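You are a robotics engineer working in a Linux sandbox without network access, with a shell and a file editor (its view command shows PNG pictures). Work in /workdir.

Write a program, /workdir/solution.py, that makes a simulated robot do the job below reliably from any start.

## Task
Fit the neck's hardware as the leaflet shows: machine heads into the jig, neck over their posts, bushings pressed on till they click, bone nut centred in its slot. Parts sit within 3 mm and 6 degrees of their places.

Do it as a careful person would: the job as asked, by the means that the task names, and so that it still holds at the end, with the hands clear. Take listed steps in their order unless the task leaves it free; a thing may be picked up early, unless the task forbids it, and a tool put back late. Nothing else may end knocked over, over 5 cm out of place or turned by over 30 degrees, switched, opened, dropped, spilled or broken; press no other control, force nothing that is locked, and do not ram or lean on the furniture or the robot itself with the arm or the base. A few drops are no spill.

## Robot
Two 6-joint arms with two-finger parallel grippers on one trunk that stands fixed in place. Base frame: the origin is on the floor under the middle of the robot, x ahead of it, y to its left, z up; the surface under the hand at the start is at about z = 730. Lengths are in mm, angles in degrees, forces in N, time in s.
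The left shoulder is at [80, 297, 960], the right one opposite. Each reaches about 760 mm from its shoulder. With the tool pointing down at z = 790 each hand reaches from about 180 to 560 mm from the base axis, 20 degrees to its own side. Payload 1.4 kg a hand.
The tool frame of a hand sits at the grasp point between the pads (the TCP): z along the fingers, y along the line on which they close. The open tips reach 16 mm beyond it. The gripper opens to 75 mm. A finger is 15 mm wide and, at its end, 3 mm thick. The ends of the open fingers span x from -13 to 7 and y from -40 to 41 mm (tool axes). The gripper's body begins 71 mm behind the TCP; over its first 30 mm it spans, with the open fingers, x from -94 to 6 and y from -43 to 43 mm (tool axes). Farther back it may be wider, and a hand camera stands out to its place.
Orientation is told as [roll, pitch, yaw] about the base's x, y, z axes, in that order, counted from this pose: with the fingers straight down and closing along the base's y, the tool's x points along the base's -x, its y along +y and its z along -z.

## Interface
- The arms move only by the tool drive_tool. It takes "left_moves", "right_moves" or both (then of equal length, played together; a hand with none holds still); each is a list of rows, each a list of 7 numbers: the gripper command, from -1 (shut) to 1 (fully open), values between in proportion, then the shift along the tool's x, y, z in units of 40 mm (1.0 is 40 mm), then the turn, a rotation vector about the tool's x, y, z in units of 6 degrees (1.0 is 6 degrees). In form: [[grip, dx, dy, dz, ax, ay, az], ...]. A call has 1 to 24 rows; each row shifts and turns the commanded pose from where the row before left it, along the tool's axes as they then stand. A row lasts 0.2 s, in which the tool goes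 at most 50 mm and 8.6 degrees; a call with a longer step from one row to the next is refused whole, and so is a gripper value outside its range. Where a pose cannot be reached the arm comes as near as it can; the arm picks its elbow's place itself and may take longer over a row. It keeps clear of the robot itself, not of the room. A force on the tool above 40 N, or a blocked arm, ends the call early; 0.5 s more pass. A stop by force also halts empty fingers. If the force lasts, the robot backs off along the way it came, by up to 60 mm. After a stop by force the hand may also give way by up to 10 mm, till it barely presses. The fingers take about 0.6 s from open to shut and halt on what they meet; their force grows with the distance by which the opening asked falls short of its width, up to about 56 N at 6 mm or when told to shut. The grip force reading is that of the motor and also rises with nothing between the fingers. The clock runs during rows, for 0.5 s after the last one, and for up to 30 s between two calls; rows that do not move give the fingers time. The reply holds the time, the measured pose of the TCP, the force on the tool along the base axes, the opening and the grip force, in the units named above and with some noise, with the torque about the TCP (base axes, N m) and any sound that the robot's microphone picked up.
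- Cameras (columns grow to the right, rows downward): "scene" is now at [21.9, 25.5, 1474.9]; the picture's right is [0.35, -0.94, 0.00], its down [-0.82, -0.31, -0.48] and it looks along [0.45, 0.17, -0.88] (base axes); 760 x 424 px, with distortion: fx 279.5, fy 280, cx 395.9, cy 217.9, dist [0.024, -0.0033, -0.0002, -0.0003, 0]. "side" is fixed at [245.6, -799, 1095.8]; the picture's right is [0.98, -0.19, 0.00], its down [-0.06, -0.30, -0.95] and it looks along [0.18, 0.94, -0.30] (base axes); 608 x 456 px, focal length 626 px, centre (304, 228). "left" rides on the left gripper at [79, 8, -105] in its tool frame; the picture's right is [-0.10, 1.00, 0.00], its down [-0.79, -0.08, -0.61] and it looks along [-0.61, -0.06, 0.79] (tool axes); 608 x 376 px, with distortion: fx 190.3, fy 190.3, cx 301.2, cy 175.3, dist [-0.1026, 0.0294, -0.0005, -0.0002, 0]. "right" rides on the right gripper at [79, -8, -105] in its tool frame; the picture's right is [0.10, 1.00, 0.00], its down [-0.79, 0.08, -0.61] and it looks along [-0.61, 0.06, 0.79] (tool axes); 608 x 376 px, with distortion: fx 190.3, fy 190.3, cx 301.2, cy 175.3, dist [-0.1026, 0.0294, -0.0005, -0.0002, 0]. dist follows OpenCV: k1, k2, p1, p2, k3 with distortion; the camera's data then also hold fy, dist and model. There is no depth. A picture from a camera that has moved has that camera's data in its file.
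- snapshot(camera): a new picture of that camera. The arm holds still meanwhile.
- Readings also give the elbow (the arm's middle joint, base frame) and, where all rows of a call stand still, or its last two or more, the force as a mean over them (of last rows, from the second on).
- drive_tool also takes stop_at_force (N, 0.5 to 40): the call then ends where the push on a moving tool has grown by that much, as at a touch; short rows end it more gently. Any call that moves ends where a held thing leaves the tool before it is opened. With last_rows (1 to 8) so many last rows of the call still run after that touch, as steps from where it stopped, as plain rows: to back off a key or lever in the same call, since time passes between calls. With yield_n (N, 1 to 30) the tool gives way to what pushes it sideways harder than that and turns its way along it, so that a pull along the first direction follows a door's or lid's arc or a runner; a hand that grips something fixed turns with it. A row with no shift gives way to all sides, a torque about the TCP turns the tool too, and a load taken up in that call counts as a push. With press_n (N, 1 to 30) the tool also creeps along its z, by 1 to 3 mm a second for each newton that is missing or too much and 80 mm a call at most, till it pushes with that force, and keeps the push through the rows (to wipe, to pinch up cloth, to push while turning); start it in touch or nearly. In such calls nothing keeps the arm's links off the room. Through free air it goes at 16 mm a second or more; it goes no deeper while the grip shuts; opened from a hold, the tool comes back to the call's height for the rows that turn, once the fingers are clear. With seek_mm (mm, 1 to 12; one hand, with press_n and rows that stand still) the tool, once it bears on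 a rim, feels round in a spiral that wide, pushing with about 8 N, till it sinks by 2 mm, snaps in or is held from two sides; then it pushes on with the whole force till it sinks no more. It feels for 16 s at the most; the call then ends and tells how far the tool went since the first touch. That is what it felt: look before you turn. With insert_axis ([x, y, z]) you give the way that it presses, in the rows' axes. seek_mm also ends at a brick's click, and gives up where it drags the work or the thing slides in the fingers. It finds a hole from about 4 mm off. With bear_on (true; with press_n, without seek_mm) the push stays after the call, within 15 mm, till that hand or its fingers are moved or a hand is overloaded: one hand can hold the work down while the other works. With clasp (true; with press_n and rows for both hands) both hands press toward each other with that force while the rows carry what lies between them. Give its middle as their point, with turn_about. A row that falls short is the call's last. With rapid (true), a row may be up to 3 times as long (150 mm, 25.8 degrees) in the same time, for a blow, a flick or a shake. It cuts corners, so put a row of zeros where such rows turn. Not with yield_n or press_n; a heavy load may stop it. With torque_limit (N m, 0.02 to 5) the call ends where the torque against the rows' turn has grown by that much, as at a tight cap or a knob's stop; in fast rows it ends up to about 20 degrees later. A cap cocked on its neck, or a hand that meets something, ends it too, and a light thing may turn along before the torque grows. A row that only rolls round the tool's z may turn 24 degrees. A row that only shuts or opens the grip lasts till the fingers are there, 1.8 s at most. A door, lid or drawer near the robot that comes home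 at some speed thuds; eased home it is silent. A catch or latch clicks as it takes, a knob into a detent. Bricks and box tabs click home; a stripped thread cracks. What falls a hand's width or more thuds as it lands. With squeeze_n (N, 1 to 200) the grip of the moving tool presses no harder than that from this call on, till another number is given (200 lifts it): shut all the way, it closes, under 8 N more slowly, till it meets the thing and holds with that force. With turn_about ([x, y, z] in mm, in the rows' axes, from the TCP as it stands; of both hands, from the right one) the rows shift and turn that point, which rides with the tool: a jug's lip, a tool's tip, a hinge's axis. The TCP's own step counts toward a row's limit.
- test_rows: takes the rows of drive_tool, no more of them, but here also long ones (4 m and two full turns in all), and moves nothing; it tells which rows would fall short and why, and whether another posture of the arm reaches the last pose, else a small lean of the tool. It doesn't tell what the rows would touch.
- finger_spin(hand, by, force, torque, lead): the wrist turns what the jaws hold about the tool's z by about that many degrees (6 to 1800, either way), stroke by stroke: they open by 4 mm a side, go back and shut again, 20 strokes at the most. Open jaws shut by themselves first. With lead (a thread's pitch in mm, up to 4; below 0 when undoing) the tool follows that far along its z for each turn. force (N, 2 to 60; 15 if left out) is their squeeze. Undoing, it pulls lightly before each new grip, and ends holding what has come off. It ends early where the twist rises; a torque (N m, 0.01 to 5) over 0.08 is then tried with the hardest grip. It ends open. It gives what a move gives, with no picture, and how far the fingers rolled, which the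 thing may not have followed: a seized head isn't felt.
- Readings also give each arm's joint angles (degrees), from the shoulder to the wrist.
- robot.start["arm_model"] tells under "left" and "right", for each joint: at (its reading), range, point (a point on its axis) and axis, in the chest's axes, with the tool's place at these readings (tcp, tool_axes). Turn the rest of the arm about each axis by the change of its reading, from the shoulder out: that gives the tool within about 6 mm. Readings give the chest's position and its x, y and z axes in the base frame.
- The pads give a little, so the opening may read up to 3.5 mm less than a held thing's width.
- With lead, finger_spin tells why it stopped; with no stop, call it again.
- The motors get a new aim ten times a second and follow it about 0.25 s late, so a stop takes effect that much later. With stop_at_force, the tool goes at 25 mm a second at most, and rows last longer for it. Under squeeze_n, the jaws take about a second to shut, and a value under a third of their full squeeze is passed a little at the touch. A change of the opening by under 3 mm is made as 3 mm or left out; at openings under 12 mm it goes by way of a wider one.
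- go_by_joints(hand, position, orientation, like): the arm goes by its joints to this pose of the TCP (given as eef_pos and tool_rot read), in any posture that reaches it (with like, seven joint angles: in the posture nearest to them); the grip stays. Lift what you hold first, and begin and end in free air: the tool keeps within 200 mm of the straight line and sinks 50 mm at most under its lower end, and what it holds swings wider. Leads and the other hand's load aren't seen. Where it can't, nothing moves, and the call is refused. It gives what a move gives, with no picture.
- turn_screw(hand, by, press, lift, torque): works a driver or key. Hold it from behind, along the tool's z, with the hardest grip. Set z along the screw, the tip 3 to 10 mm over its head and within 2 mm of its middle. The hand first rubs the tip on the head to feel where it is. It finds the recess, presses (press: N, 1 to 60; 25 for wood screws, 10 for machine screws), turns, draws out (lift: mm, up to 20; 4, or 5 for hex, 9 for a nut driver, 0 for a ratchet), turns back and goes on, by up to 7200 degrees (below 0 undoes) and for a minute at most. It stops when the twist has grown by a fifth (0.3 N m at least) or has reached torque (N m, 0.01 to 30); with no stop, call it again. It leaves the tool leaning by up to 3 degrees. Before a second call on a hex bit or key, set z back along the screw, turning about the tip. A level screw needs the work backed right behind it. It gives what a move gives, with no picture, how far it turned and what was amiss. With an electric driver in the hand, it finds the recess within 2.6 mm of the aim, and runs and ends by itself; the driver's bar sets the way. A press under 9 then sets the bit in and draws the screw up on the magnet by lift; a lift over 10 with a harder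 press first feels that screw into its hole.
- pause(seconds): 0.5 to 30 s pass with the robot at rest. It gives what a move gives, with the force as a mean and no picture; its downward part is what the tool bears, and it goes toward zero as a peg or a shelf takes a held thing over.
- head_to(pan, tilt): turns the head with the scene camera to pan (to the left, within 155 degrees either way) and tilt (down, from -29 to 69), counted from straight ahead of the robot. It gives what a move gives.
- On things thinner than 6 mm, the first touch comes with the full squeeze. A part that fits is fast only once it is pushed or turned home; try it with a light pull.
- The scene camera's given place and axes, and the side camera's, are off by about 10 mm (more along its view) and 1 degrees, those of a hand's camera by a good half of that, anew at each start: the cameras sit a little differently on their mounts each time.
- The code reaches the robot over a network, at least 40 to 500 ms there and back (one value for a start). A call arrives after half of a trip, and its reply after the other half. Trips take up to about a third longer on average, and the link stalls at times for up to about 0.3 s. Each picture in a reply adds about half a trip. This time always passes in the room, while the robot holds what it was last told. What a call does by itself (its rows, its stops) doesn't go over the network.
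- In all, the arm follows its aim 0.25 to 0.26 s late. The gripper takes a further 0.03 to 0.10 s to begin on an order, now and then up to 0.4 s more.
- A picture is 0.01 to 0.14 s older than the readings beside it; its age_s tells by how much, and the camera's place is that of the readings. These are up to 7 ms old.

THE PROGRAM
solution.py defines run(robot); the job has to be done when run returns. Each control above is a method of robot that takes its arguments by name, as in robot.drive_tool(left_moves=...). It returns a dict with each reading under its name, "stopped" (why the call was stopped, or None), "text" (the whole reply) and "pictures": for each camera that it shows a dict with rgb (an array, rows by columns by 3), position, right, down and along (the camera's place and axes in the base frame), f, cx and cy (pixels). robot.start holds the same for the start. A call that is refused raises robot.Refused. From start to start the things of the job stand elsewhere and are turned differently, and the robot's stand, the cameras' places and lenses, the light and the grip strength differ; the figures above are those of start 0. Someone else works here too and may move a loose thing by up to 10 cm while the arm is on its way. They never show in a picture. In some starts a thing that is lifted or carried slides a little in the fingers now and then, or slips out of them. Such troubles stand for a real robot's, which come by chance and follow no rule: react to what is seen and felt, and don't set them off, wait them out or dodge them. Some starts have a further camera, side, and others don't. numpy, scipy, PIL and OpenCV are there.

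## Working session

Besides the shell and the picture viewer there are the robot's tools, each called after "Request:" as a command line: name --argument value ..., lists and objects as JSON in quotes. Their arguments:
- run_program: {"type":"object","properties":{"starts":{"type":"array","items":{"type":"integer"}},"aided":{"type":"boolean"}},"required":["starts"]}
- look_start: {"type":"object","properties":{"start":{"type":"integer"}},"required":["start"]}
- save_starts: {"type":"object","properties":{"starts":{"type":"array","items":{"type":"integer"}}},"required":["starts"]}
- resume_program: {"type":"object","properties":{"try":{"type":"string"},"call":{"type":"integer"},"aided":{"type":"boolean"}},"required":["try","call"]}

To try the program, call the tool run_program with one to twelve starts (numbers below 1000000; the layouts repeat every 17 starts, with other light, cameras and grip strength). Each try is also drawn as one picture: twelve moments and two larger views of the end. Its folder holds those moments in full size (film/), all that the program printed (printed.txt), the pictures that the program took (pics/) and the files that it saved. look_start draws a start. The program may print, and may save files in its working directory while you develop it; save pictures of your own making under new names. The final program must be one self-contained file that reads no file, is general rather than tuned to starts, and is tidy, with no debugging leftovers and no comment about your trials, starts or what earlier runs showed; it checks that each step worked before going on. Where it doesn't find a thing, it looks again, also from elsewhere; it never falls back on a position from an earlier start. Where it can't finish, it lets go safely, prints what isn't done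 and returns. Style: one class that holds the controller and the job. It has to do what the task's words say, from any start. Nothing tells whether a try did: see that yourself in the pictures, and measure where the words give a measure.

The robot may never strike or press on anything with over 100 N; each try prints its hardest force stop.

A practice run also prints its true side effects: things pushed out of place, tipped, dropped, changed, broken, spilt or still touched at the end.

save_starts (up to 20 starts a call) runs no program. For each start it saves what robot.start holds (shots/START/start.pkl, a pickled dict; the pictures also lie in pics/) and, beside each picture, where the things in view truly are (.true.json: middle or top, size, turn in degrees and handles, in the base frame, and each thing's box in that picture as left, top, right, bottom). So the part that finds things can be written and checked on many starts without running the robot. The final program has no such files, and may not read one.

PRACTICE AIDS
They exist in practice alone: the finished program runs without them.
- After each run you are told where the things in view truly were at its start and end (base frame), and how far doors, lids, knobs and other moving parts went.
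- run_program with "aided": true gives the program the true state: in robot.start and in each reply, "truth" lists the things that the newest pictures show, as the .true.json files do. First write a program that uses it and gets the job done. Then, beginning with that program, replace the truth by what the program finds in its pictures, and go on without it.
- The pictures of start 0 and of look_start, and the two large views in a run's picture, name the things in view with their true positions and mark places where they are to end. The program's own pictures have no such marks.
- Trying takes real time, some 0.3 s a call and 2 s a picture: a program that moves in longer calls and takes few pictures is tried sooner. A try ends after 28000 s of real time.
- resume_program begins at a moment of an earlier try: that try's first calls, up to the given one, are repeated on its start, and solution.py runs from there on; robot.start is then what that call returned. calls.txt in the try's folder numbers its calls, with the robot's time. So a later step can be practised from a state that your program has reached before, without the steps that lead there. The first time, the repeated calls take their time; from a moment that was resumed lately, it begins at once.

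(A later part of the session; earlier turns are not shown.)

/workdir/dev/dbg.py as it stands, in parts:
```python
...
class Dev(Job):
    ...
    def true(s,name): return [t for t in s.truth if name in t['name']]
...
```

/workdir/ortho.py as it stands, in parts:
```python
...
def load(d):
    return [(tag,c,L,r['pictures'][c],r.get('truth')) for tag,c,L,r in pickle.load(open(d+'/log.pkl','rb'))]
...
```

```bash
cd /workdir && cat src/c_image.py src/d_state.py
```

```text
# ------------------------------------------------------------------ pictures

def project(lens, points):
    """Pixels of points given in the camera's frame."""
    x, y = (points[..., i] / np.maximum(points[..., 2], 1e-3) for i in (0, 1))
    k1, k2, p1, p2, k3 = lens.get("dist", np.zeros(5))
    r = np.minimum(x * x + y * y, 12)
    bend = 1 + r * (k1 + r * (k2 + r * k3))
    u = x * bend + 2 * p1 * x * y + p2 * (r + 2 * x * x)
    v = y * bend + p1 * (r + 2 * y * y) + 2 * p2 * x * y
    return np.stack([lens["f"] * u + lens["cx"], lens.get("fy", lens["f"]) * v + lens["cy"]], -1)


def in_picture(lens, points, margin=3):
    pixels = project(lens, points)
    size = np.array(lens["rgb"].shape[1::-1])
    return ((points[..., 2] > 15) & (np.hypot(points[..., 0], points[..., 1]) < 2.2 * points[..., 2])
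            & (pixels > margin).all(-1) & (pixels < size - 1 - margin).all(-1))


def camera_pose(lens):
    axes = np.array([lens["right"], lens["down"], lens["along"]], float).T
    return pose(lens["position"], Rotation.from_matrix(axes).as_matrix())


def showing_edges(lens, form, place, scene):
    """The edge points of a shape that show in a picture, and the step in colour across each.

    The shape's place and those in the scene are given in the camera's frame."""
    points = carry(place, form.points)
    across = np.cross(points, form.pieces @ place[:3, :3].T)[:, :2]
    size = np.linalg.norm(across, axis=1)
    facing = size > 0.2 * np.linalg.norm(points, axis=1) * np.linalg.norm(form.pieces, axis=1)
    i = np.flatnonzero(in_picture(lens, points) & facing)
    rays = points[i] / points[i, 2:]
    pixel = np.c_[across[i] / size[i, None], np.zeros(len(i))] / lens["f"]
    depth, material = cast(scene, np.zeros(3), np.vstack([rays + pixel * k for k in (1.2, -1.2, 0.15, -0.15)]))
    colour = PALETTE[material.reshape(4, -1)]
    wide, close = np.nan_to_num(colour[0] - colour[1]), np.nan_to_num(colour[2] - colour[3])
    strength = np.linalg.norm(close, axis=1)
    good = ((depth.reshape(4, -1)[2:].min(0) > points[i, 2] * 0.996 - 0.4) & (strength > 35)
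            & (np.linalg.norm(close - wide, axis=1) < 0.5 * strength))
    return form.points[i[good]], form.pieces[i[good]], wide[good]


def finger_edges(lens, place, opening):
    """Like showing_edges, for the outline of the two fingers."""
    z = np.linspace(14.5, -43, 48)
    outer, back, inner = (np.interp(-z, -FINGER[:, 0], FINGER[:, i]) for i in (1, 2, 3))
    front = np.full(len(z), FINGER_FRONT)
    points, pieces = [], []
    for side in (-1, 1):
        curves = [np.c_[x, side * (opening / 2 + y), z]
                  for x, y in ((front, outer), (back, inner), (front, inner))]
        out, rear, fore = (project(lens, carry(place, curve)) for curve in curves)
        shown = [z < np.inf] + [(side * (a[:, 0] - np.interp(a[:, 1], b[:, 1], b[:, 0])) < -0.3)
                                & (a[:, 1] < out[-1, 1] - 8) for a, b in ((rear, fore), (fore, rear))]
        for curve, keep, way in zip(curves, shown, (side, -side, -side)):
            points.append(curve[keep])
            pieces.append(np.gradient(curve, axis=0)[keep] * way)
    points = np.vstack(points)
    return points, np.vstack(pieces), np.tile([-90.0, -110.0, -90.0], (len(points), 1))


def edge_motion(lens, place, points, pieces):
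    """Pixels of edge points, their normals, lengths, and how they move with a twist of the shape."""
    seen = carry(place, points)
    pixels = project(lens, seen)
    slope = np.stack([project(lens, seen + axis * 0.02) - pixels for axis in place[:3, :3].T], 2) / 0.02
    along = np.einsum("nij,nj->ni", slope, pieces)
    length = np.linalg.norm(along, axis=1) + 1e-9
    normals = np.c_[-along[:, 1], along[:, 0]] / length[:, None]
    return pixels, normals, length, np.concatenate([slope, np.cross(points[:, None], slope)], 2)


def edge_offsets(image, pixels, normals, steps, reach):
    """How far along its normal each expected colour step is found, and how clearly (0 to 1)."""
    offsets = np.arange(-reach - 1, reach + 1.01, 0.5)
    line = pixels[:, None] + normals[:, None] * offsets[None, :, None]
    sideways = normals[:, None, ::-1] * [1, -1]
    colours = sum(cv2.remap(image, (line + sideways * k).astype("f4"), None, cv2.INTER_LINEAR,
                            borderMode=cv2.BORDER_REPLICATE) for k in (-0.8, 0, 0.8)) / 3
    level = np.einsum("nkc,nc->nk", colours, steps / (steps ** 2).sum(1, keepdims=True))
    rise = (level[:, 4:] - level[:, :-4] + level[:, 3:-1] - level[:, 1:-3]) / 2
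    offsets, before, here, after = offsets[3:-3], rise[:, :-2], rise[:, 1:-1], rise[:, 2:]
    peaks = np.where((here >= before) & (here > after), here, 0)
    best = (np.arange(len(pixels)),
            (np.minimum(peaks, 0.6) * np.exp(-0.5 * (offsets / reach) ** 2)).argmax(1))
    a, b, c = before[best], here[best], after[best]
    fine = 0.25 * np.clip((a - c) / np.minimum(a - 2 * b + c, -1e-6), -1, 1)
    return offsets[best[1]] + fine, np.clip((peaks[best] - 0.07) / 0.18, 0, 1)


def best_shift(image, pixels, normals, steps, motion):
    """Searches normally distributed unknowns for the values that lay edge points on their edges.

    motion tells how each point moves in the picture for one standard deviation of each unknown."""
    random = np.random.RandomState(0)
    keep = random.permutation(len(pixels))[:220]
    pixels, motion = pixels[keep], motion[keep]
    wanted = (normals[:, :, None] * (steps / (steps ** 2).sum(1, keepdims=True))[:, None])[keep]
    wanted = wanted.reshape(-1, 6).astype("f4")
    mean, cover = np.zeros(motion.shape[2]), np.eye(motion.shape[2]) * 1.7
    for _ in range(12):
        scatter = np.sqrt(np.einsum("nik,kl,nil->", motion, cover, motion) / len(keep))
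        blur = np.clip(scatter / 4, 0.8, 3.5)
        soft = cv2.GaussianBlur(image, (0, 0), blur)
        slopes = np.concatenate([cv2.Sobel(soft, -1, *way, ksize=1) for way in ((1, 0), (0, 1))], 2)
        slopes[[0, -1]] = slopes[:, [0, -1]] = 0
        tries = random.multivariate_normal(mean, cover, 1500)
        u, v = (np.clip(pixels[:, i] + tries @ motion[:, i].T + 0.5, 0, image.shape[1 - i] - 1).astype(int)
                for i in (0, 1))
        rise = np.einsum("snk,nk->sn", slopes[v, u], wanted) * np.hypot(blur, 1) * 1.25
        score = np.clip(rise, -0.1, 0.5).mean(1) - 0.002 * (tries ** 2).sum(1)
        best = tries[np.argsort(-score)[:80]]
        mean, cover = best.mean(0), np.cov(best.T) * 1.2
        if scatter < 1.2:
            break
    return mean


# ------------------------------------------------------------------ the controller and the job

JOINTS = [0, 1, 3, 4, 5, 6]
STIFFNESS = np.array([80, 80, 80, 10, 10, 10]) * 1000.0   # N mm per radian
FRICTION = np.array([0.45, 1.6, 1.25, 1.0, 1.0, 0.8]) * DEG  # first guess of each joint's lag
EASY_POSTURE = np.array([0, 35, 95, 45, 90, 0]) * DEG
WANDER = spread(1.2, 0.25)   # what the model of an arm's errors leaves unexplained
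LYING = spread((1, 1, 0), (0, 0, 1))   # the ways in which a thing slides on a level top


class Job:
    """The robot, what is known of it and of the things, and the steps of the job."""

    def __init__(self, robot):
        self.robot = robot
        self.reply = robot.start
        self.nodes, self.things = [], []
        self.cover = np.zeros((0, 0))
        self.left, self.right = self.hands = [self.new_hand(name) for name in ("left", "right")]

    # ---- what is known: a tree of frames with a joint covariance

    def new_node(self, name, parent, local, sigma, form=None):
        size = len(self.cover)
        node = SimpleNamespace(name=name, parent=parent, local=local, form=form, errors=None,
                               slot=slice(size, size + len(sigma)), number=len(self.nodes))
        self.cover = np.pad(self.cover, (0, len(sigma)))
        self.cover[node.slot, node.slot] = np.diag(sigma ** 2)
        self.nodes.append(node)
        if form is not None:
            self.things.append(node)
        return node

    def new_hand(self, name):
        """An arm's unknowns: local error, base error, and each joint's offset, scale and flex."""
        start = self.robot.start
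        model, chest = start["arm_model"][name], np.array(start["chest position"])
        sigma = np.r_[WANDER, spread(9, 0.5), np.repeat([2.2, 0.8, 1.0], 6) * DEG]
        hand = self.new_node(name, None, None, sigma)
        hand.errors = np.zeros(len(sigma))
        hand.zero, hand.limits = (np.array(model[key])[JOINTS] * DEG for key in ("at", "range"))
        hand.pivots, hand.axes = np.array(model["point"])[JOINTS] + chest, np.array(model["axis"])[JOINTS]
        hand.axes /= np.linalg.norm(hand.axes, axis=1, keepdims=True)
        hand.home = pose(model["tcp"] + chest, Rotation.from_matrix(np.array(model["tool_axes"]).T).as_matrix())
        hand.q, hand.aim = self.joints_read(hand), self.pose_read(hand)
        hand.lag, hand.grip = np.array([-FRICTION, FRICTION]), 1.0
        mount = invert(hand.aim) @ camera_pose(start["pictures"][name])
        hand.camera = self.new_node(name, hand, mount, spread((4, 4, 8), 0.5))
        return hand

    def place(self, node):
        if node is None:
            return np.eye(4)
        if node.errors is not None:
            return self.true_tool(node, node.q)[0]
        return self.place(node.parent) @ node.local

    def slack(self, node):
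        """How a frame moves, along its own axes, with each of the unknowns."""
        out = np.zeros((6, len(self.cover)))
        if node is None:
            return out
        if node.errors is not None:
            place, jacobian, terms = self.true_tool(node, node.q)
            world = np.hstack([np.eye(6), adjoint(pose(-place[:3, 3])), jacobian @ terms])
            out[:, node.slot] = np.kron(np.eye(2), place[:3, :3].T) @ world
            return out
        out[:, node.slot] = np.eye(6)
        return out + adjoint(invert(node.local)) @ self.slack(node.parent)

    def between(self, frame, node):
        """Pose of a node in another's frame, and how it changes with the unknowns."""
        seen = invert(self.place(frame)) @ self.place(node)
        return seen, self.slack(node) - adjoint(invert(seen)) @ self.slack(frame)

    def learn(self, sense, prior, change, weight):
        """Takes in a change that was found, with this weight, in what `sense` makes of the unknowns."""
        link = self.cover @ sense.T
        step = link @ np.linalg.solve(prior, change)
        self.cover -= link @ np.linalg.solve(np.eye(len(prior)) + weight @ prior, weight) @ link.T
        self.cover = (self.cover + self.cover.T) / 2
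        for node in self.nodes:
            if node.errors is not None:
                node.errors = node.errors + step[node.slot]
            else:
                node.local = node.local @ twist(step[node.slot])

    def attach(self, node, parent):
        """From now on a thing moves with another."""
        node.local, sense = self.between(parent, node)
        node.parent = parent
        change = np.eye(len(self.cover))
        change[node.slot] = sense
        self.cover = change @ self.cover @ change.T

    def doubt(self, node, sigma):
        self.cover[node.slot, node.slot] += np.diag(sigma ** 2)

    def suppose(self, node, parent, local, sigma):
        """Forgets where a thing was, and takes it to be about here."""
        node.parent, node.local = parent, local
        self.cover[node.slot] = self.cover[:, node.slot] = 0
        self.doubt(node, sigma)

    def constrain(self, node, local, sigma):
        """Takes in that a thing's pose on its parent is this one, in the ways whose sigma is finite."""
        sense = np.eye(len(self.cover))[node.slot]
        prior, weight = self.cover[node.slot, node.slot] + np.eye(6) * 1e-10, np.diag(sigma ** -2.0)
        pull = weight @ untwist(invert(node.local) @ local)
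        self.learn(sense, prior, prior @ np.linalg.solve(np.eye(6) + weight @ prior, pull), weight)

    # ---- seeing

    def view(self, camera, lens=None):
        """A picture, good for as long as the camera stays where it is."""
        lens = lens or self.robot.snapshot(camera=camera.name)["pictures"][camera.name]
        image = cv2.GaussianBlur(lens["rgb"].astype("f4"), (0, 0), 0.6)
        return SimpleNamespace(camera=camera, lens=lens, image=image)

    def scene(self, camera):
        solid = [(thing.form, thing) for thing in self.things]
        solid += [(gripper_shape(self.opening(hand), 1.0), hand) for hand in self.hands]
        back = invert(self.place(camera))
        return [(form, back @ self.place(node)) for form, node in solid]

    def match(self, view, nodes, edges=None):
        """Lays the edges of some things on a picture. Tells for each the share of edges found."""
        start, senses = zip(*(self.between(view.camera, node) for node in nodes))
        sense, count = np.vstack(senses), 6 * len(nodes)
        sizes = [min(np.abs(node.form.corners).max(), 300) if node.form else 40 for node in nodes]
        floor = np.concatenate([spread(0.1, 0.1 / size / DEG) for size in sizes])
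        prior = sense @ self.cover @ sense.T + np.diag(floor ** 2)
        # Each thing has one more unknown: how far its bright faces bleed into dark ones.
        stiff = np.eye(count + len(nodes)) / 0.2 ** 2
        stiff[:count, :count] = np.linalg.inv(prior)
        found = np.zeros(len(stiff))
        others = [] if edges else [item for item, thing in zip(self.scene(view.camera), self.things + self.hands)
                                   if all(thing is not node for node in nodes)]

        def gather(shown=None):
            places = [place @ twist(found[6 * i:6 * i + 6]) for i, place in enumerate(start)]
            if shown is None:
                scene = others + [(node.form, place) for node, place in zip(nodes, places)]
                shown = [edges(place) if edges else showing_edges(view.lens, node.form, place, scene)
                         for node, place in zip(nodes, places)]
            parts = [edge_motion(view.lens, place, *part[:2]) for place, part in zip(places, shown)]
            owner = np.repeat(np.arange(len(nodes)), [len(part[0]) for part in parts])
            pixels, normals, lengths, own = (np.concatenate(column) for column in zip(*parts))
            motion = (own[:, :, None] * np.eye(len(nodes))[owner][:, None, :, None]).reshape(len(own), 2, count)
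            return shown, owner, pixels, normals, lengths, motion, np.vstack([part[2] for part in shown])

        shown, owner, pixels, normals, lengths, motion, steps = gather()
        result = SimpleNamespace(share=np.zeros(len(nodes)), length=np.zeros(len(nodes)), lesson=None)
        if len(owner) < 8:
            return result
        values, vectors = np.linalg.eigh(prior)
        root = vectors * np.sqrt(np.maximum(values, 0))
        if np.percentile(np.linalg.norm(motion @ root, axis=(1, 2)), 80) > 2.0:
            found[:count] = root @ best_shift(view.image, pixels, normals, steps, motion @ root)
            shown = None
        for reach, afresh in ((4, False), (3, False), (2.5, True), (2, False), (2, False)):
            shown, owner, pixels, normals, lengths, motion, steps = gather(None if afresh else shown)
            if len(owner) < 8:
                return result
            offsets, clear = edge_offsets(view.image, pixels, normals, steps, reach)
            bleed = -np.clip(steps.mean(1) / 120, -1, 1)[:, None] * np.eye(len(nodes))[owner]
            rows = np.c_[np.einsum("ni,nik->nk", normals, motion), bleed]
            offsets += rows[:, :count] @ found[:count]
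            trust = np.minimum(lengths, 5) / 5 / (0.5 ** 2 + 0.3 ** 2 * (motion[:, :, 0::6] ** 2 + motion[:, :, 1::6] ** 2).sum((1, 2)))
            for _ in range(3):
                weights = trust * clear / (1 + ((offsets - rows @ found) / (0.28 * reach)) ** 2)
                weight = rows.T @ (rows * weights[:, None])
                found = np.linalg.solve(stiff + weight, rows.T @ (weights * offsets))
        hits = clear * (np.abs(offsets - rows @ found) < 1.0)
        result.length = np.bincount(owner, lengths, len(nodes))
        result.share = np.bincount(owner, hits * lengths, len(nodes)) / (result.length + 1e-6)
        weight = weight[:count, :count] - weight[:count, count:] @ np.linalg.solve(
            (weight + stiff)[count:, count:], weight[count:, :count])
        result.surprise = np.sqrt(found[:count] @ stiff[:count, :count] @ found[:count])
        result.lesson = sense, prior, found[:count], weight
        result.pixels, result.hits = pixels, hits
        return result

    def locate(self, view, node, need=0.5):
        """Finds a thing near where it is expected. Tells whether it is there."""
        result = self.match(view, [node])
        if result.share[0] < need or result.length[0] < 25:
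            return False
        self.learn(*result.lesson)
        return True

    def calibrate_camera(self, hand, view):
        opening = self.opening(hand)
        result = self.match(view, [hand], lambda place: finger_edges(view.lens, place, opening))
        if result.share[0] > 0.5:
            self.learn(*result.lesson)
        return result.share[0] > 0.5
```

```bash
cd /workdir && cat src/e_motion.py dev/dbg.py dev/x1.py mk.py
```

```text
    # ---- the arms

    def pose_read(self, hand):
        axes = Rotation.from_euler("xyz", self.reply[hand.name + "_tool_rot"], degrees=True).as_matrix()
        return pose(self.reply[hand.name + "_eef_pos"], axes @ attitude(0, 0))

    def joints_read(self, hand):
        """The joint readings, refined by the finer reading of the tool's place."""
        q = np.array(self.reply[hand.name + "_joint angles"])[JOINTS] * DEG
        place, jacobian = self.nominal_tool(hand, q)
        weigh = 0.035 * DEG / spread(0.1, 0.1)
        rows = jacobian * weigh[:, None]
        return q + np.linalg.solve(rows.T @ rows + np.eye(6), rows.T @ (gap(self.pose_read(hand), place) * weigh))

    def opening(self, hand):
        return self.reply[hand.name + "_gripper_width"]

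    def force(self, hand):
        return np.array(self.reply[hand.name + "_contact_force"])

    @staticmethod
    def nominal_tool(hand, q):
        """The tool's pose as the robot reads it at these joint angles, and its Jacobian."""
        axes, origin, lines = np.eye(3), np.zeros(3), []
        for axis, pivot, angle in zip(hand.axes, hand.pivots, q - hand.zero):
            lines.append((axes @ axis, axes @ pivot + origin))
            axes = axes @ turn(axis * angle)
            origin = lines[-1][1] - axes @ pivot
        place = pose(origin, axes) @ hand.home
        ways, pivots = np.array(lines).transpose(1, 0, 2)
        return place, np.vstack([np.cross(ways, place[:3, 3] - pivots).T, ways.T])

    def true_tool(self, hand, q):
        """The tool's pose with the arm's errors, its Jacobian, and the terms of the joints' errors."""
        levers = self.nominal_tool(hand, q)[1][2] / 400
        terms = np.hstack([np.eye(6), np.diag(q - EASY_POSTURE), np.diag(levers)])
        place, jacobian = self.nominal_tool(hand, q + terms @ hand.errors[12:])
        place = twist(hand.errors[6:12]) @ place
        return pose(place[:3, 3] + hand.errors[:3], turn(hand.errors[3:6]) @ place[:3, :3]), jacobian, terms

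    def solve(self, hand, goal, q=EASY_POSTURE):
        """Joint angles for a pose, well inside their limits, and by how much they miss it."""
        low, high = (hand.limits + np.array([5, -5]) * DEG).T
        low[2] = 25 * DEG
        weigh, last = spread(1, 200 / DEG), np.inf
        for _ in range(30):
            place, jacobian, _ = self.true_tool(hand, q)
            error = gap(goal, place) * weigh
            miss = np.linalg.norm(error)
            if miss < 0.02 or abs(last - miss) < 0.01 * miss:
                break
            rows, last = jacobian * weigh[:, None], miss
            step = np.linalg.solve(rows.T @ rows + np.eye(6) * (1 + 20 * miss), rows.T @ error)
            q = np.clip(q + step * min(1, 0.7 / np.abs(step).max()), low, high)
        return q, miss

    def take(self, reply):
        """Takes in new readings. An arm's local error fades as it moves."""
        self.reply = reply
        for hand in self.hands:
            before, hand.q = hand.q, self.joints_read(hand)
            travel = np.linalg.norm((hand.q - before) * [450, 450, 350, 240, 240, 100])
            if travel < 0.5:
                continue
            keep, local = np.exp(-(travel + 3) / 100), slice(hand.slot.start, hand.slot.start + 6)
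            hand.errors[:6] *= keep
            self.cover[local] *= keep
            self.cover[:, local] *= keep
            self.cover[local, local] += np.diag(WANDER ** 2 * (1 - keep ** 2))

    def command(self, hand, path):
        """Plays joint commands, one a row. Tells whether all of them ran."""
        rows = []
        for q in path:
            goal = self.nominal_tool(hand, np.clip(q, *hand.limits.T))[0]
            whole = untwist(invert(hand.aim) @ goal)
            count = 1 + int(max(np.linalg.norm(whole[:3]) / 48, np.linalg.norm(whole[3:]) / (8.3 * DEG)))
            for left in range(count, 0, -1):
                step = untwist(invert(hand.aim) @ goal) / left
                hand.aim = hand.aim @ twist(step)
                rows.append([float(v) for v in np.r_[hand.grip, step / spread(40, 6)]])
        for first in range(0, len(rows), 24):
            self.take(self.robot.drive_tool(**{hand.name + "_moves": rows[first:first + 24]}))
            if self.reply["stopped"] or "out of reach" in self.reply["text"]:
                hand.aim = self.pose_read(hand)
                return False
        return True

    def follow(self, hand, path, hold=2):
        """Goes through joint postures, leading each joint by its lag, and ends at rest."""
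        middle, half = hand.lag.mean(0), (hand.lag[1] - hand.lag[0]) / 2
        commands, way, turning_point = [], np.zeros(6), hand.q
        for q in path:
            ahead = np.abs(q - turning_point) > 0.12 * DEG
            way = np.where(ahead, np.sign(q - turning_point), way)
            turning_point = np.where(ahead, q, turning_point)
            commands.append(q + middle + half * way)
        begin = hand.q
        done = self.command(hand, commands + commands[-1:] * hold + [path[-1] + middle])
        short = path[-1] - hand.q
        for joint in np.flatnonzero(done & ((path[-1] - begin) * way > 0.8 * DEG) & (np.abs(short) < 1.5 * DEG)):
            hand.lag[int(way[joint] > 0), joint] += 0.3 * short[joint]
        return done

    def line(self, hand, goal, step, q=None):
        """Joint postures along a straight way to a pose."""
        q = hand.q if q is None else q
        start = self.true_tool(hand, q)[0]
        end, miss = self.solve(hand, goal, q)
        if miss > 1:
            end = self.solve(hand, goal)[0]
        shift = goal[:3, 3] - start[:3, 3]
        count = 1 + int(max(np.linalg.norm(shift) / step, np.abs(end - q).max() / (0.22 * step * DEG)))
        path = []
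        for share in np.arange(1, count) / count:
            guess = q + (end - q) * share
            axes = self.true_tool(hand, guess)[0][:3, :3]
            path.append(self.solve(hand, pose(start[:3, 3] + shift * share, axes), guess)[0])
        return path + [end]

    def move(self, hand, goal, step=30.0):
        return self.follow(hand, self.line(hand, goal, step))

    def set_fingers(self, hand, opening):
        hand.grip = float(np.clip(opening / 37.5 - 1, -1, 1))
        self.take(self.robot.drive_tool(**{hand.name + "_moves": [[hand.grip] + [0.0] * 6] * 3}))

import pickle,time,os,traceback
np.set_printoptions(suppress=True,linewidth=220,precision=2)
LOG=open('log.txt','w')
def P(*a): print(*a,file=LOG,flush=True)
def six(v): return np.r_[v[:3],v[3:]/DEG].round(2)
def desc(t): return f"[{t[0,3]:.1f} {t[1,3]:.1f} {t[2,3]:.1f} y{yaw_of(t):.1f} l{lean_of(t):.1f}]"
class Dev(Job):
    def __init__(s,robot):
        s.n=0;s.truth=robot.start.get('truth');s.keep=[];s.t0=time.process_time();os.makedirs('im',exist_ok=True);s.cur=None;s.calls=0
        super().__init__(robot)
    def flush(s):
        if s.cur is not None: cv2.imwrite(f'im/{s.cur.n:03d}.jpg',s.cur.draw[...,::-1],[1,90])
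    def view(s,camera,lens=None):
        s.flush()
        if lens is None:
            r=s.robot.snapshot(camera=camera.name);lens=r['pictures'][camera.name];s.truth=r.get('truth');s.calls+=1
        v=super().view(camera,lens);v.n=s.n;s.n+=1;v.draw=cv2.resize(lens['rgb'],None,fx=2,fy=2,interpolation=cv2.INTER_CUBIC);s.cur=v
        P(f'VIEW {v.n} {camera.name} t={s.reply["time_s"]} call={s.calls} cpu={time.process_time()-s.t0:.0f}',desc(s.place(camera.parent)))
        pickle.dump(dict(lens=lens,truth=s.truth,reply=dict(s.reply,pictures=None,truth=None),cam=camera.number,nodes=[dict(vars(n),form=None,camera=None,parent=n.parent and n.parent.number) for n in s.nodes],cover=s.cover.astype('f4')),open(f'im/{v.n:03d}.pkl','wb'))
        return v
    def match(s,view,nodes,*a,**k):
        r=super().match(view,nodes,*a,**k)
        if r.lesson is not None:
            for u,h in zip(r.pixels,r.hits): cv2.circle(view.draw,(int((u[0]*2+.5)*8),int((u[1]*2+.5)*8)),7,(255,0,0) if h>.5 else (0,0,255),-1,cv2.LINE_AA,3)
            P('   match',[n.name for n in nodes],r.share.round(2),r.length.round(0),'surp %.1f'%r.surprise,six(r.lesson[2][:6]))
        else: P('   match',[n.name for n in nodes],'unseen')
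        return r
    def take(s,reply):
        s.calls+=1
        super().take(reply)
        x=[l for l in reply['text'].split('\n') if l and not l.startswith(('left_','right_','time_s','chest','head pan','left joints','right joints'))]
        if x or reply['stopped']: P('   !!',reply['stopped'],x)
    def true(s,name): return [t for t in s.truth if name in t['name']]
    def state(s,h,tag=''): P('  ',tag,h.name,desc(s.place(h)),'F',s.force(h),'w',s.opening(h),s.reply[h.name+'_grasp_force'])
def run(robot):
    j=Dev(robot)
    try: script(j)
    except Exception: P(traceback.format_exc());print(traceback.format_exc()[-600:])
    j.flush();P('end',j.reply['time_s'],'cpu',time.process_time()-j.t0)
def from_truth(j):
    T={t['name']:t for t in j.truth};b=T['green job board']['centre']
    j.board=j.new_node('board',None,flat(b[0],b[1],739),spread(.2,.01),board_shape())
    j.jig=j.new_node('jig',j.board,flat(96,-243.2),LYING*.5+spread(.1,.02),jig_shape())
    j.neck=j.new_node('neck',j.board,flat(-118,-243.2,14),LYING*.5+spread(.1,.02),neck_shape())
    j.bushings=[j.new_node('bush',j.board,flat(x,y,8),spread(.3,.5),bushing_shape()) for x in(0,-42) for y in(-18,22,62)]
    j.nut=j.new_node('nut',j.board,flat(-21,120,8),spread(.3,.5),nut_shape())
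    j.heads=[]
    for t in j.truth:
        if 'machine' in t['name']:
            sh=-5 if 'bass' in t['name'] else 5;c=t['centre']
            T=flat(c[0]-b[0],c[1]-b[1],c[2]-739-18,t['yaw']+(90 if sh<0 else -90))@flat(-16,-.4*sh)
            h=j.new_node(t['name'][:4],j.board,T,spread(1,1.5) if not t['tilt'] else spread(4,15),head_shape(sh));h.shaft=sh;j.heads.append(h)
def script(j):
    from_truth(j);h=j.right
    for hand in j.hands:
        v=j.view(hand.camera,j.robot.start['pictures'][hand.name]);P(j.calibrate_camera(hand,v),six(untwist(hand.camera.local)))
    def look():
        v=j.view(h.camera);r=j.match(v,[j.board,j.jig,j.neck])
        if r.lesson is not None: j.learn(*r.lesson)
        return v
    B=j.place(j.jig)[:3,3];rs=np.random.RandomState(0)
    j.move(h,pose(B+[-60,0,130],attitude(15,10)));v=look()
    for t in j.heads: j.locate(v,t)
    def mv(goal,step,tag):
        q0=h.q;q=j.solve(h,goal,h.q)[0];j.move(h,goal,step);P(tag,'dq',(q-q0)/DEG,'err',(q-h.q)/DEG,six(gap(goal,j.place(h)))[:3],'lag',(h.lag/DEG).ravel())
    for i in range(10):
        g=pose(B+[-30,0,90]+rs.uniform(-1,1,3)*[40,50,10],attitude(20+rs.uniform(-30,30),rs.uniform(15,35)))
        mv(g,30,'far')
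        if i%2==0:
            v=look()
            for t in j.heads: j.locate(v,t)
        g=flat(*rs.uniform(-3,3,2),-20)@g;mv(g,5,'down')
        mv(g,5,'again')
        mv(flat(*rs.uniform(-3,3,3))@g,5,'small')
    g=pose(B+[0,0,70],attitude(20,25));j.move(h,g);q0=h.q;rec=[]
    for i in range(70):
        a=np.sign(q0-h.q+rs.randn(6)*.5*DEG)*rs.uniform(.9,2.8,6)*FRICTION*[0,0,0,1,1,1];c=h.q+h.lag.mean(0);q=h.q
        j.command(h,[c+a,c]+[c]*(i%2));rec.append((a,h.q-q,i%2))
    pickle.dump((rec,h.lag),open('rec.pkl','wb'))
import sys,glob
s=''.join(open(f).read() for f in sorted(glob.glob('src/*.py')))
if len(sys.argv)>1: s+='\n\n'+open('dev/dbg.py').read()+'\n'+open(sys.argv[1]).read()
open('solution.py','w').write(s)
open('core.py','w').write(''.join(open(f).read() for f in sorted(glob.glob('src/*.py'))))
```

View /workdir/start0/pics/000_scene.png

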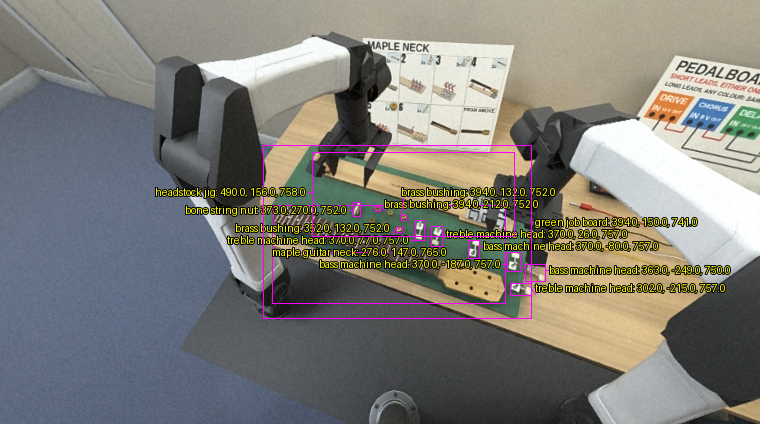

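```bash
cd /workdir && ls runs runs/010_start0 runs/010_start0/im runs/005_start0 | head -120; cat mont.py; cat tab.py; python - <<'E'
import json
d=json.load(open('shots/0/pics/000_scene.true.json'))
print(json.dumps(d)[:3500])
E
```

```text
runs:
002_start1
003_start0
004_start0
004_start5
005_start0
006_start0
006_start1
006_start2
006_start4
006_start9
007_start0
007_start5
008_start0
009_start0
009_start5
010_start0
010_start5

runs/005_start0:
calls.txt
film
film.png
im
log.pkl
log.txt
pics
printed.txt
rec.pkl
solution.py

runs/010_start0:
calls.txt
film
film.png
im
log.txt
pics
printed.txt
rec.pkl
solution.py

runs/010_start0/im:
000.jpg
000.pkl
001.jpg
001.pkl
002.jpg
002.pkl
003.jpg
003.pkl
004.jpg
004.pkl
005.jpg
005.pkl
006.jpg
006.pkl
007.jpg
007.pkl
import sys
from PIL import Image, ImageDraw
def mont(files,out,cols=2,scale=1.0,crop=None):
    ims=[]
    for f in files:
        im=Image.open(f).convert('RGB')
        if crop: im=im.crop(crop)
        im=im.resize((int(im.width*scale),int(im.height*scale)),Image.LANCZOS)
        ImageDraw.Draw(im).text((3,3),f.split('/')[-1],fill=(255,0,0))
        ims.append(im)
    w=max(i.width for i in ims);h=max(i.height for i in ims)
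    M=Image.new('RGB',(w*cols,h*((len(ims)+cols-1)//cols)))
    for k,i in enumerate(ims): M.paste(i,(k%cols*w,k//cols*h))
    M.save(out)
if __name__=='__main__':
    a=sys.argv
    crop=None if a[4]=='-' else tuple(map(int,a[4].split(',')))
    mont(a[5:],a[1],int(a[2]),float(a[3]),crop)
import json,glob,pickle,sys
for s in sorted(int(x.split('/')[1]) for x in glob.glob('shots/*')):
    T={}
    for f in glob.glob(f'shots/{s}/pics/*.true.json'):
        for t in json.load(open(f))['things']:
            T[(t['name'],tuple(t['centre']))]=t
    st=pickle.load(open(f'shots/{s}/start.pkl','rb'))
    print('== ',s,list(st['pictures']),st['left_eef_pos'],st['right_eef_pos'],st['head pan, tilt'],st['chest position'])
    for k in sorted(T):
        t=T[k]
        if 'bush' in t['name']: continue
        print('   ',t['name'],t['centre'],t['size'],t['yaw'],t['tilt'],t['foot_top_z'])
    print('    bush',[T[k]['centre'] for k in sorted(T) if 'bush' in k[0]])
{"time_s": 0.0, "things": [{"name": "maple guitar neck", "centre": [276.0, 147.0, 765.0], "size": [636.0, 74.0, 25.0], "yaw": -90.0, "tilt": 0, "foot_top_z": [753.0, 778.0], "box": [272, 205, 505, 303]}, {"name": "treble machine head", "centre": [370.0, 77.0, 757.0], "size": [24.0, 50.0, 37.0], "yaw": -86.0, "tilt": 0, "foot_top_z": [739.0, 776.0], "box": [415, 220, 424, 240]}, {"name": "treble machine head", "centre": [370.0, 26.0, 757.0], "size": [24.0, 50.0, 37.0], "yaw": -95.0, "tilt": 0, "foot_top_z": [739.0, 776.0], "box": [431, 226, 442, 246]}, {"name": "treble machine head", "centre": [302.0, -215.0, 757.0], "size": [24.0, 50.0, 37.0], "yaw": -4.0, "tilt": 0, "foot_top_z": [739.0, 776.0], "box": [510, 283, 531, 295]}, {"name": "bass machine head", "centre": [370.0, -80.0, 757.0], "size": [24.0, 50.0, 37.0], "yaw": -86.0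, "tilt": 0, "foot_top_z": [739.0, 776.0], "box": [468, 240, 479, 258]}, {"name": "bass machine head", "centre": [363.0, -249.0, 750.0], "size": [24.0, 50.0, 37.0], "yaw": 171.0, "tilt": 18, "foot_top_z": [725.0, 775.0], "box": [525, 264, 545, 281]}, {"name": "bass machine head", "centre": [370.0, -187.0, 757.0], "size": [24.0, 50.0, 37.0], "yaw": -88.0, "tilt": 0, "foot_top_z": [739.0, 776.0], "box": [507, 252, 520, 271]}, {"name": "bone string nut", "centre": [373.0, 270.0, 752.0], "size": [5.0, 43.0, 10.0], "yaw": -90.0, "tilt": 0, "foot_top_z": [747.0, 757.0], "box": [353, 202, 360, 216]}, {"name": "brass bushing", "centre": [352.0, 212.0, 752.0], "size": [15.0, 15.0, 10.0], "yaw": 90.0, "tilt": 0, "foot_top_z": [747.0, 757.0]}, {"name": "brass bushing", "centre": [352.0, 172.0, 752.0], "size": [15.0, 15.0, 10.0], "yaw": 90.0, "tilt": 0, "foot_top_z": [747.0, 757.0]}, {"name": "brass bushing", "centre": [352.0, 132.0, 752.0], "size": [15.0, 15.0, 10.0], "yaw": 90.0, "tilt": 0, "foot_top_z": [747.0, 757.0], "box": [396, 227, 402, 232]}, {"name": "brass bushing", "centre": [394.0, 212.0, 752.0], "size": [15.0, 15.0, 10.0], "yaw": 90.0, "tilt": 0, "foot_top_z": [747.0, 757.0], "box": [375, 206, 380, 211]}, {"name": "brass bushing", "centre": [394.0, 172.0, 752.0], "size": [15.0, 15.0, 10.0], "yaw": 90.0, "tilt": 0, "foot_top_z": [747.0, 757.0]}, {"name": "brass bushing", "centre": [394.0, 132.0, 752.0], "size": [15.0, 15.0, 10.0], "yaw": 90.0, "tilt": 0, "foot_top_z": [747.0, 757.0], "box": [401, 215, 406, 220]}, {"name": "green job board", "centre": [394.0, 150.0, 741.0], "size": [740.0, 330.0, 23.0], "yaw": -90.0, "tilt": 0, "foot_top_z": [730.0, 753.0], "box": [263, 145, 531, 318]}, {"name": "headstock jig", "centre": [490.0, 156.0, 758.0], "size": [647.0, 96.0, 38.0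], "yaw": -90.0, "tilt": 0, "foot_top_z": [739.0, 777.0], "box": [312, 152, 514, 236]}]}
```

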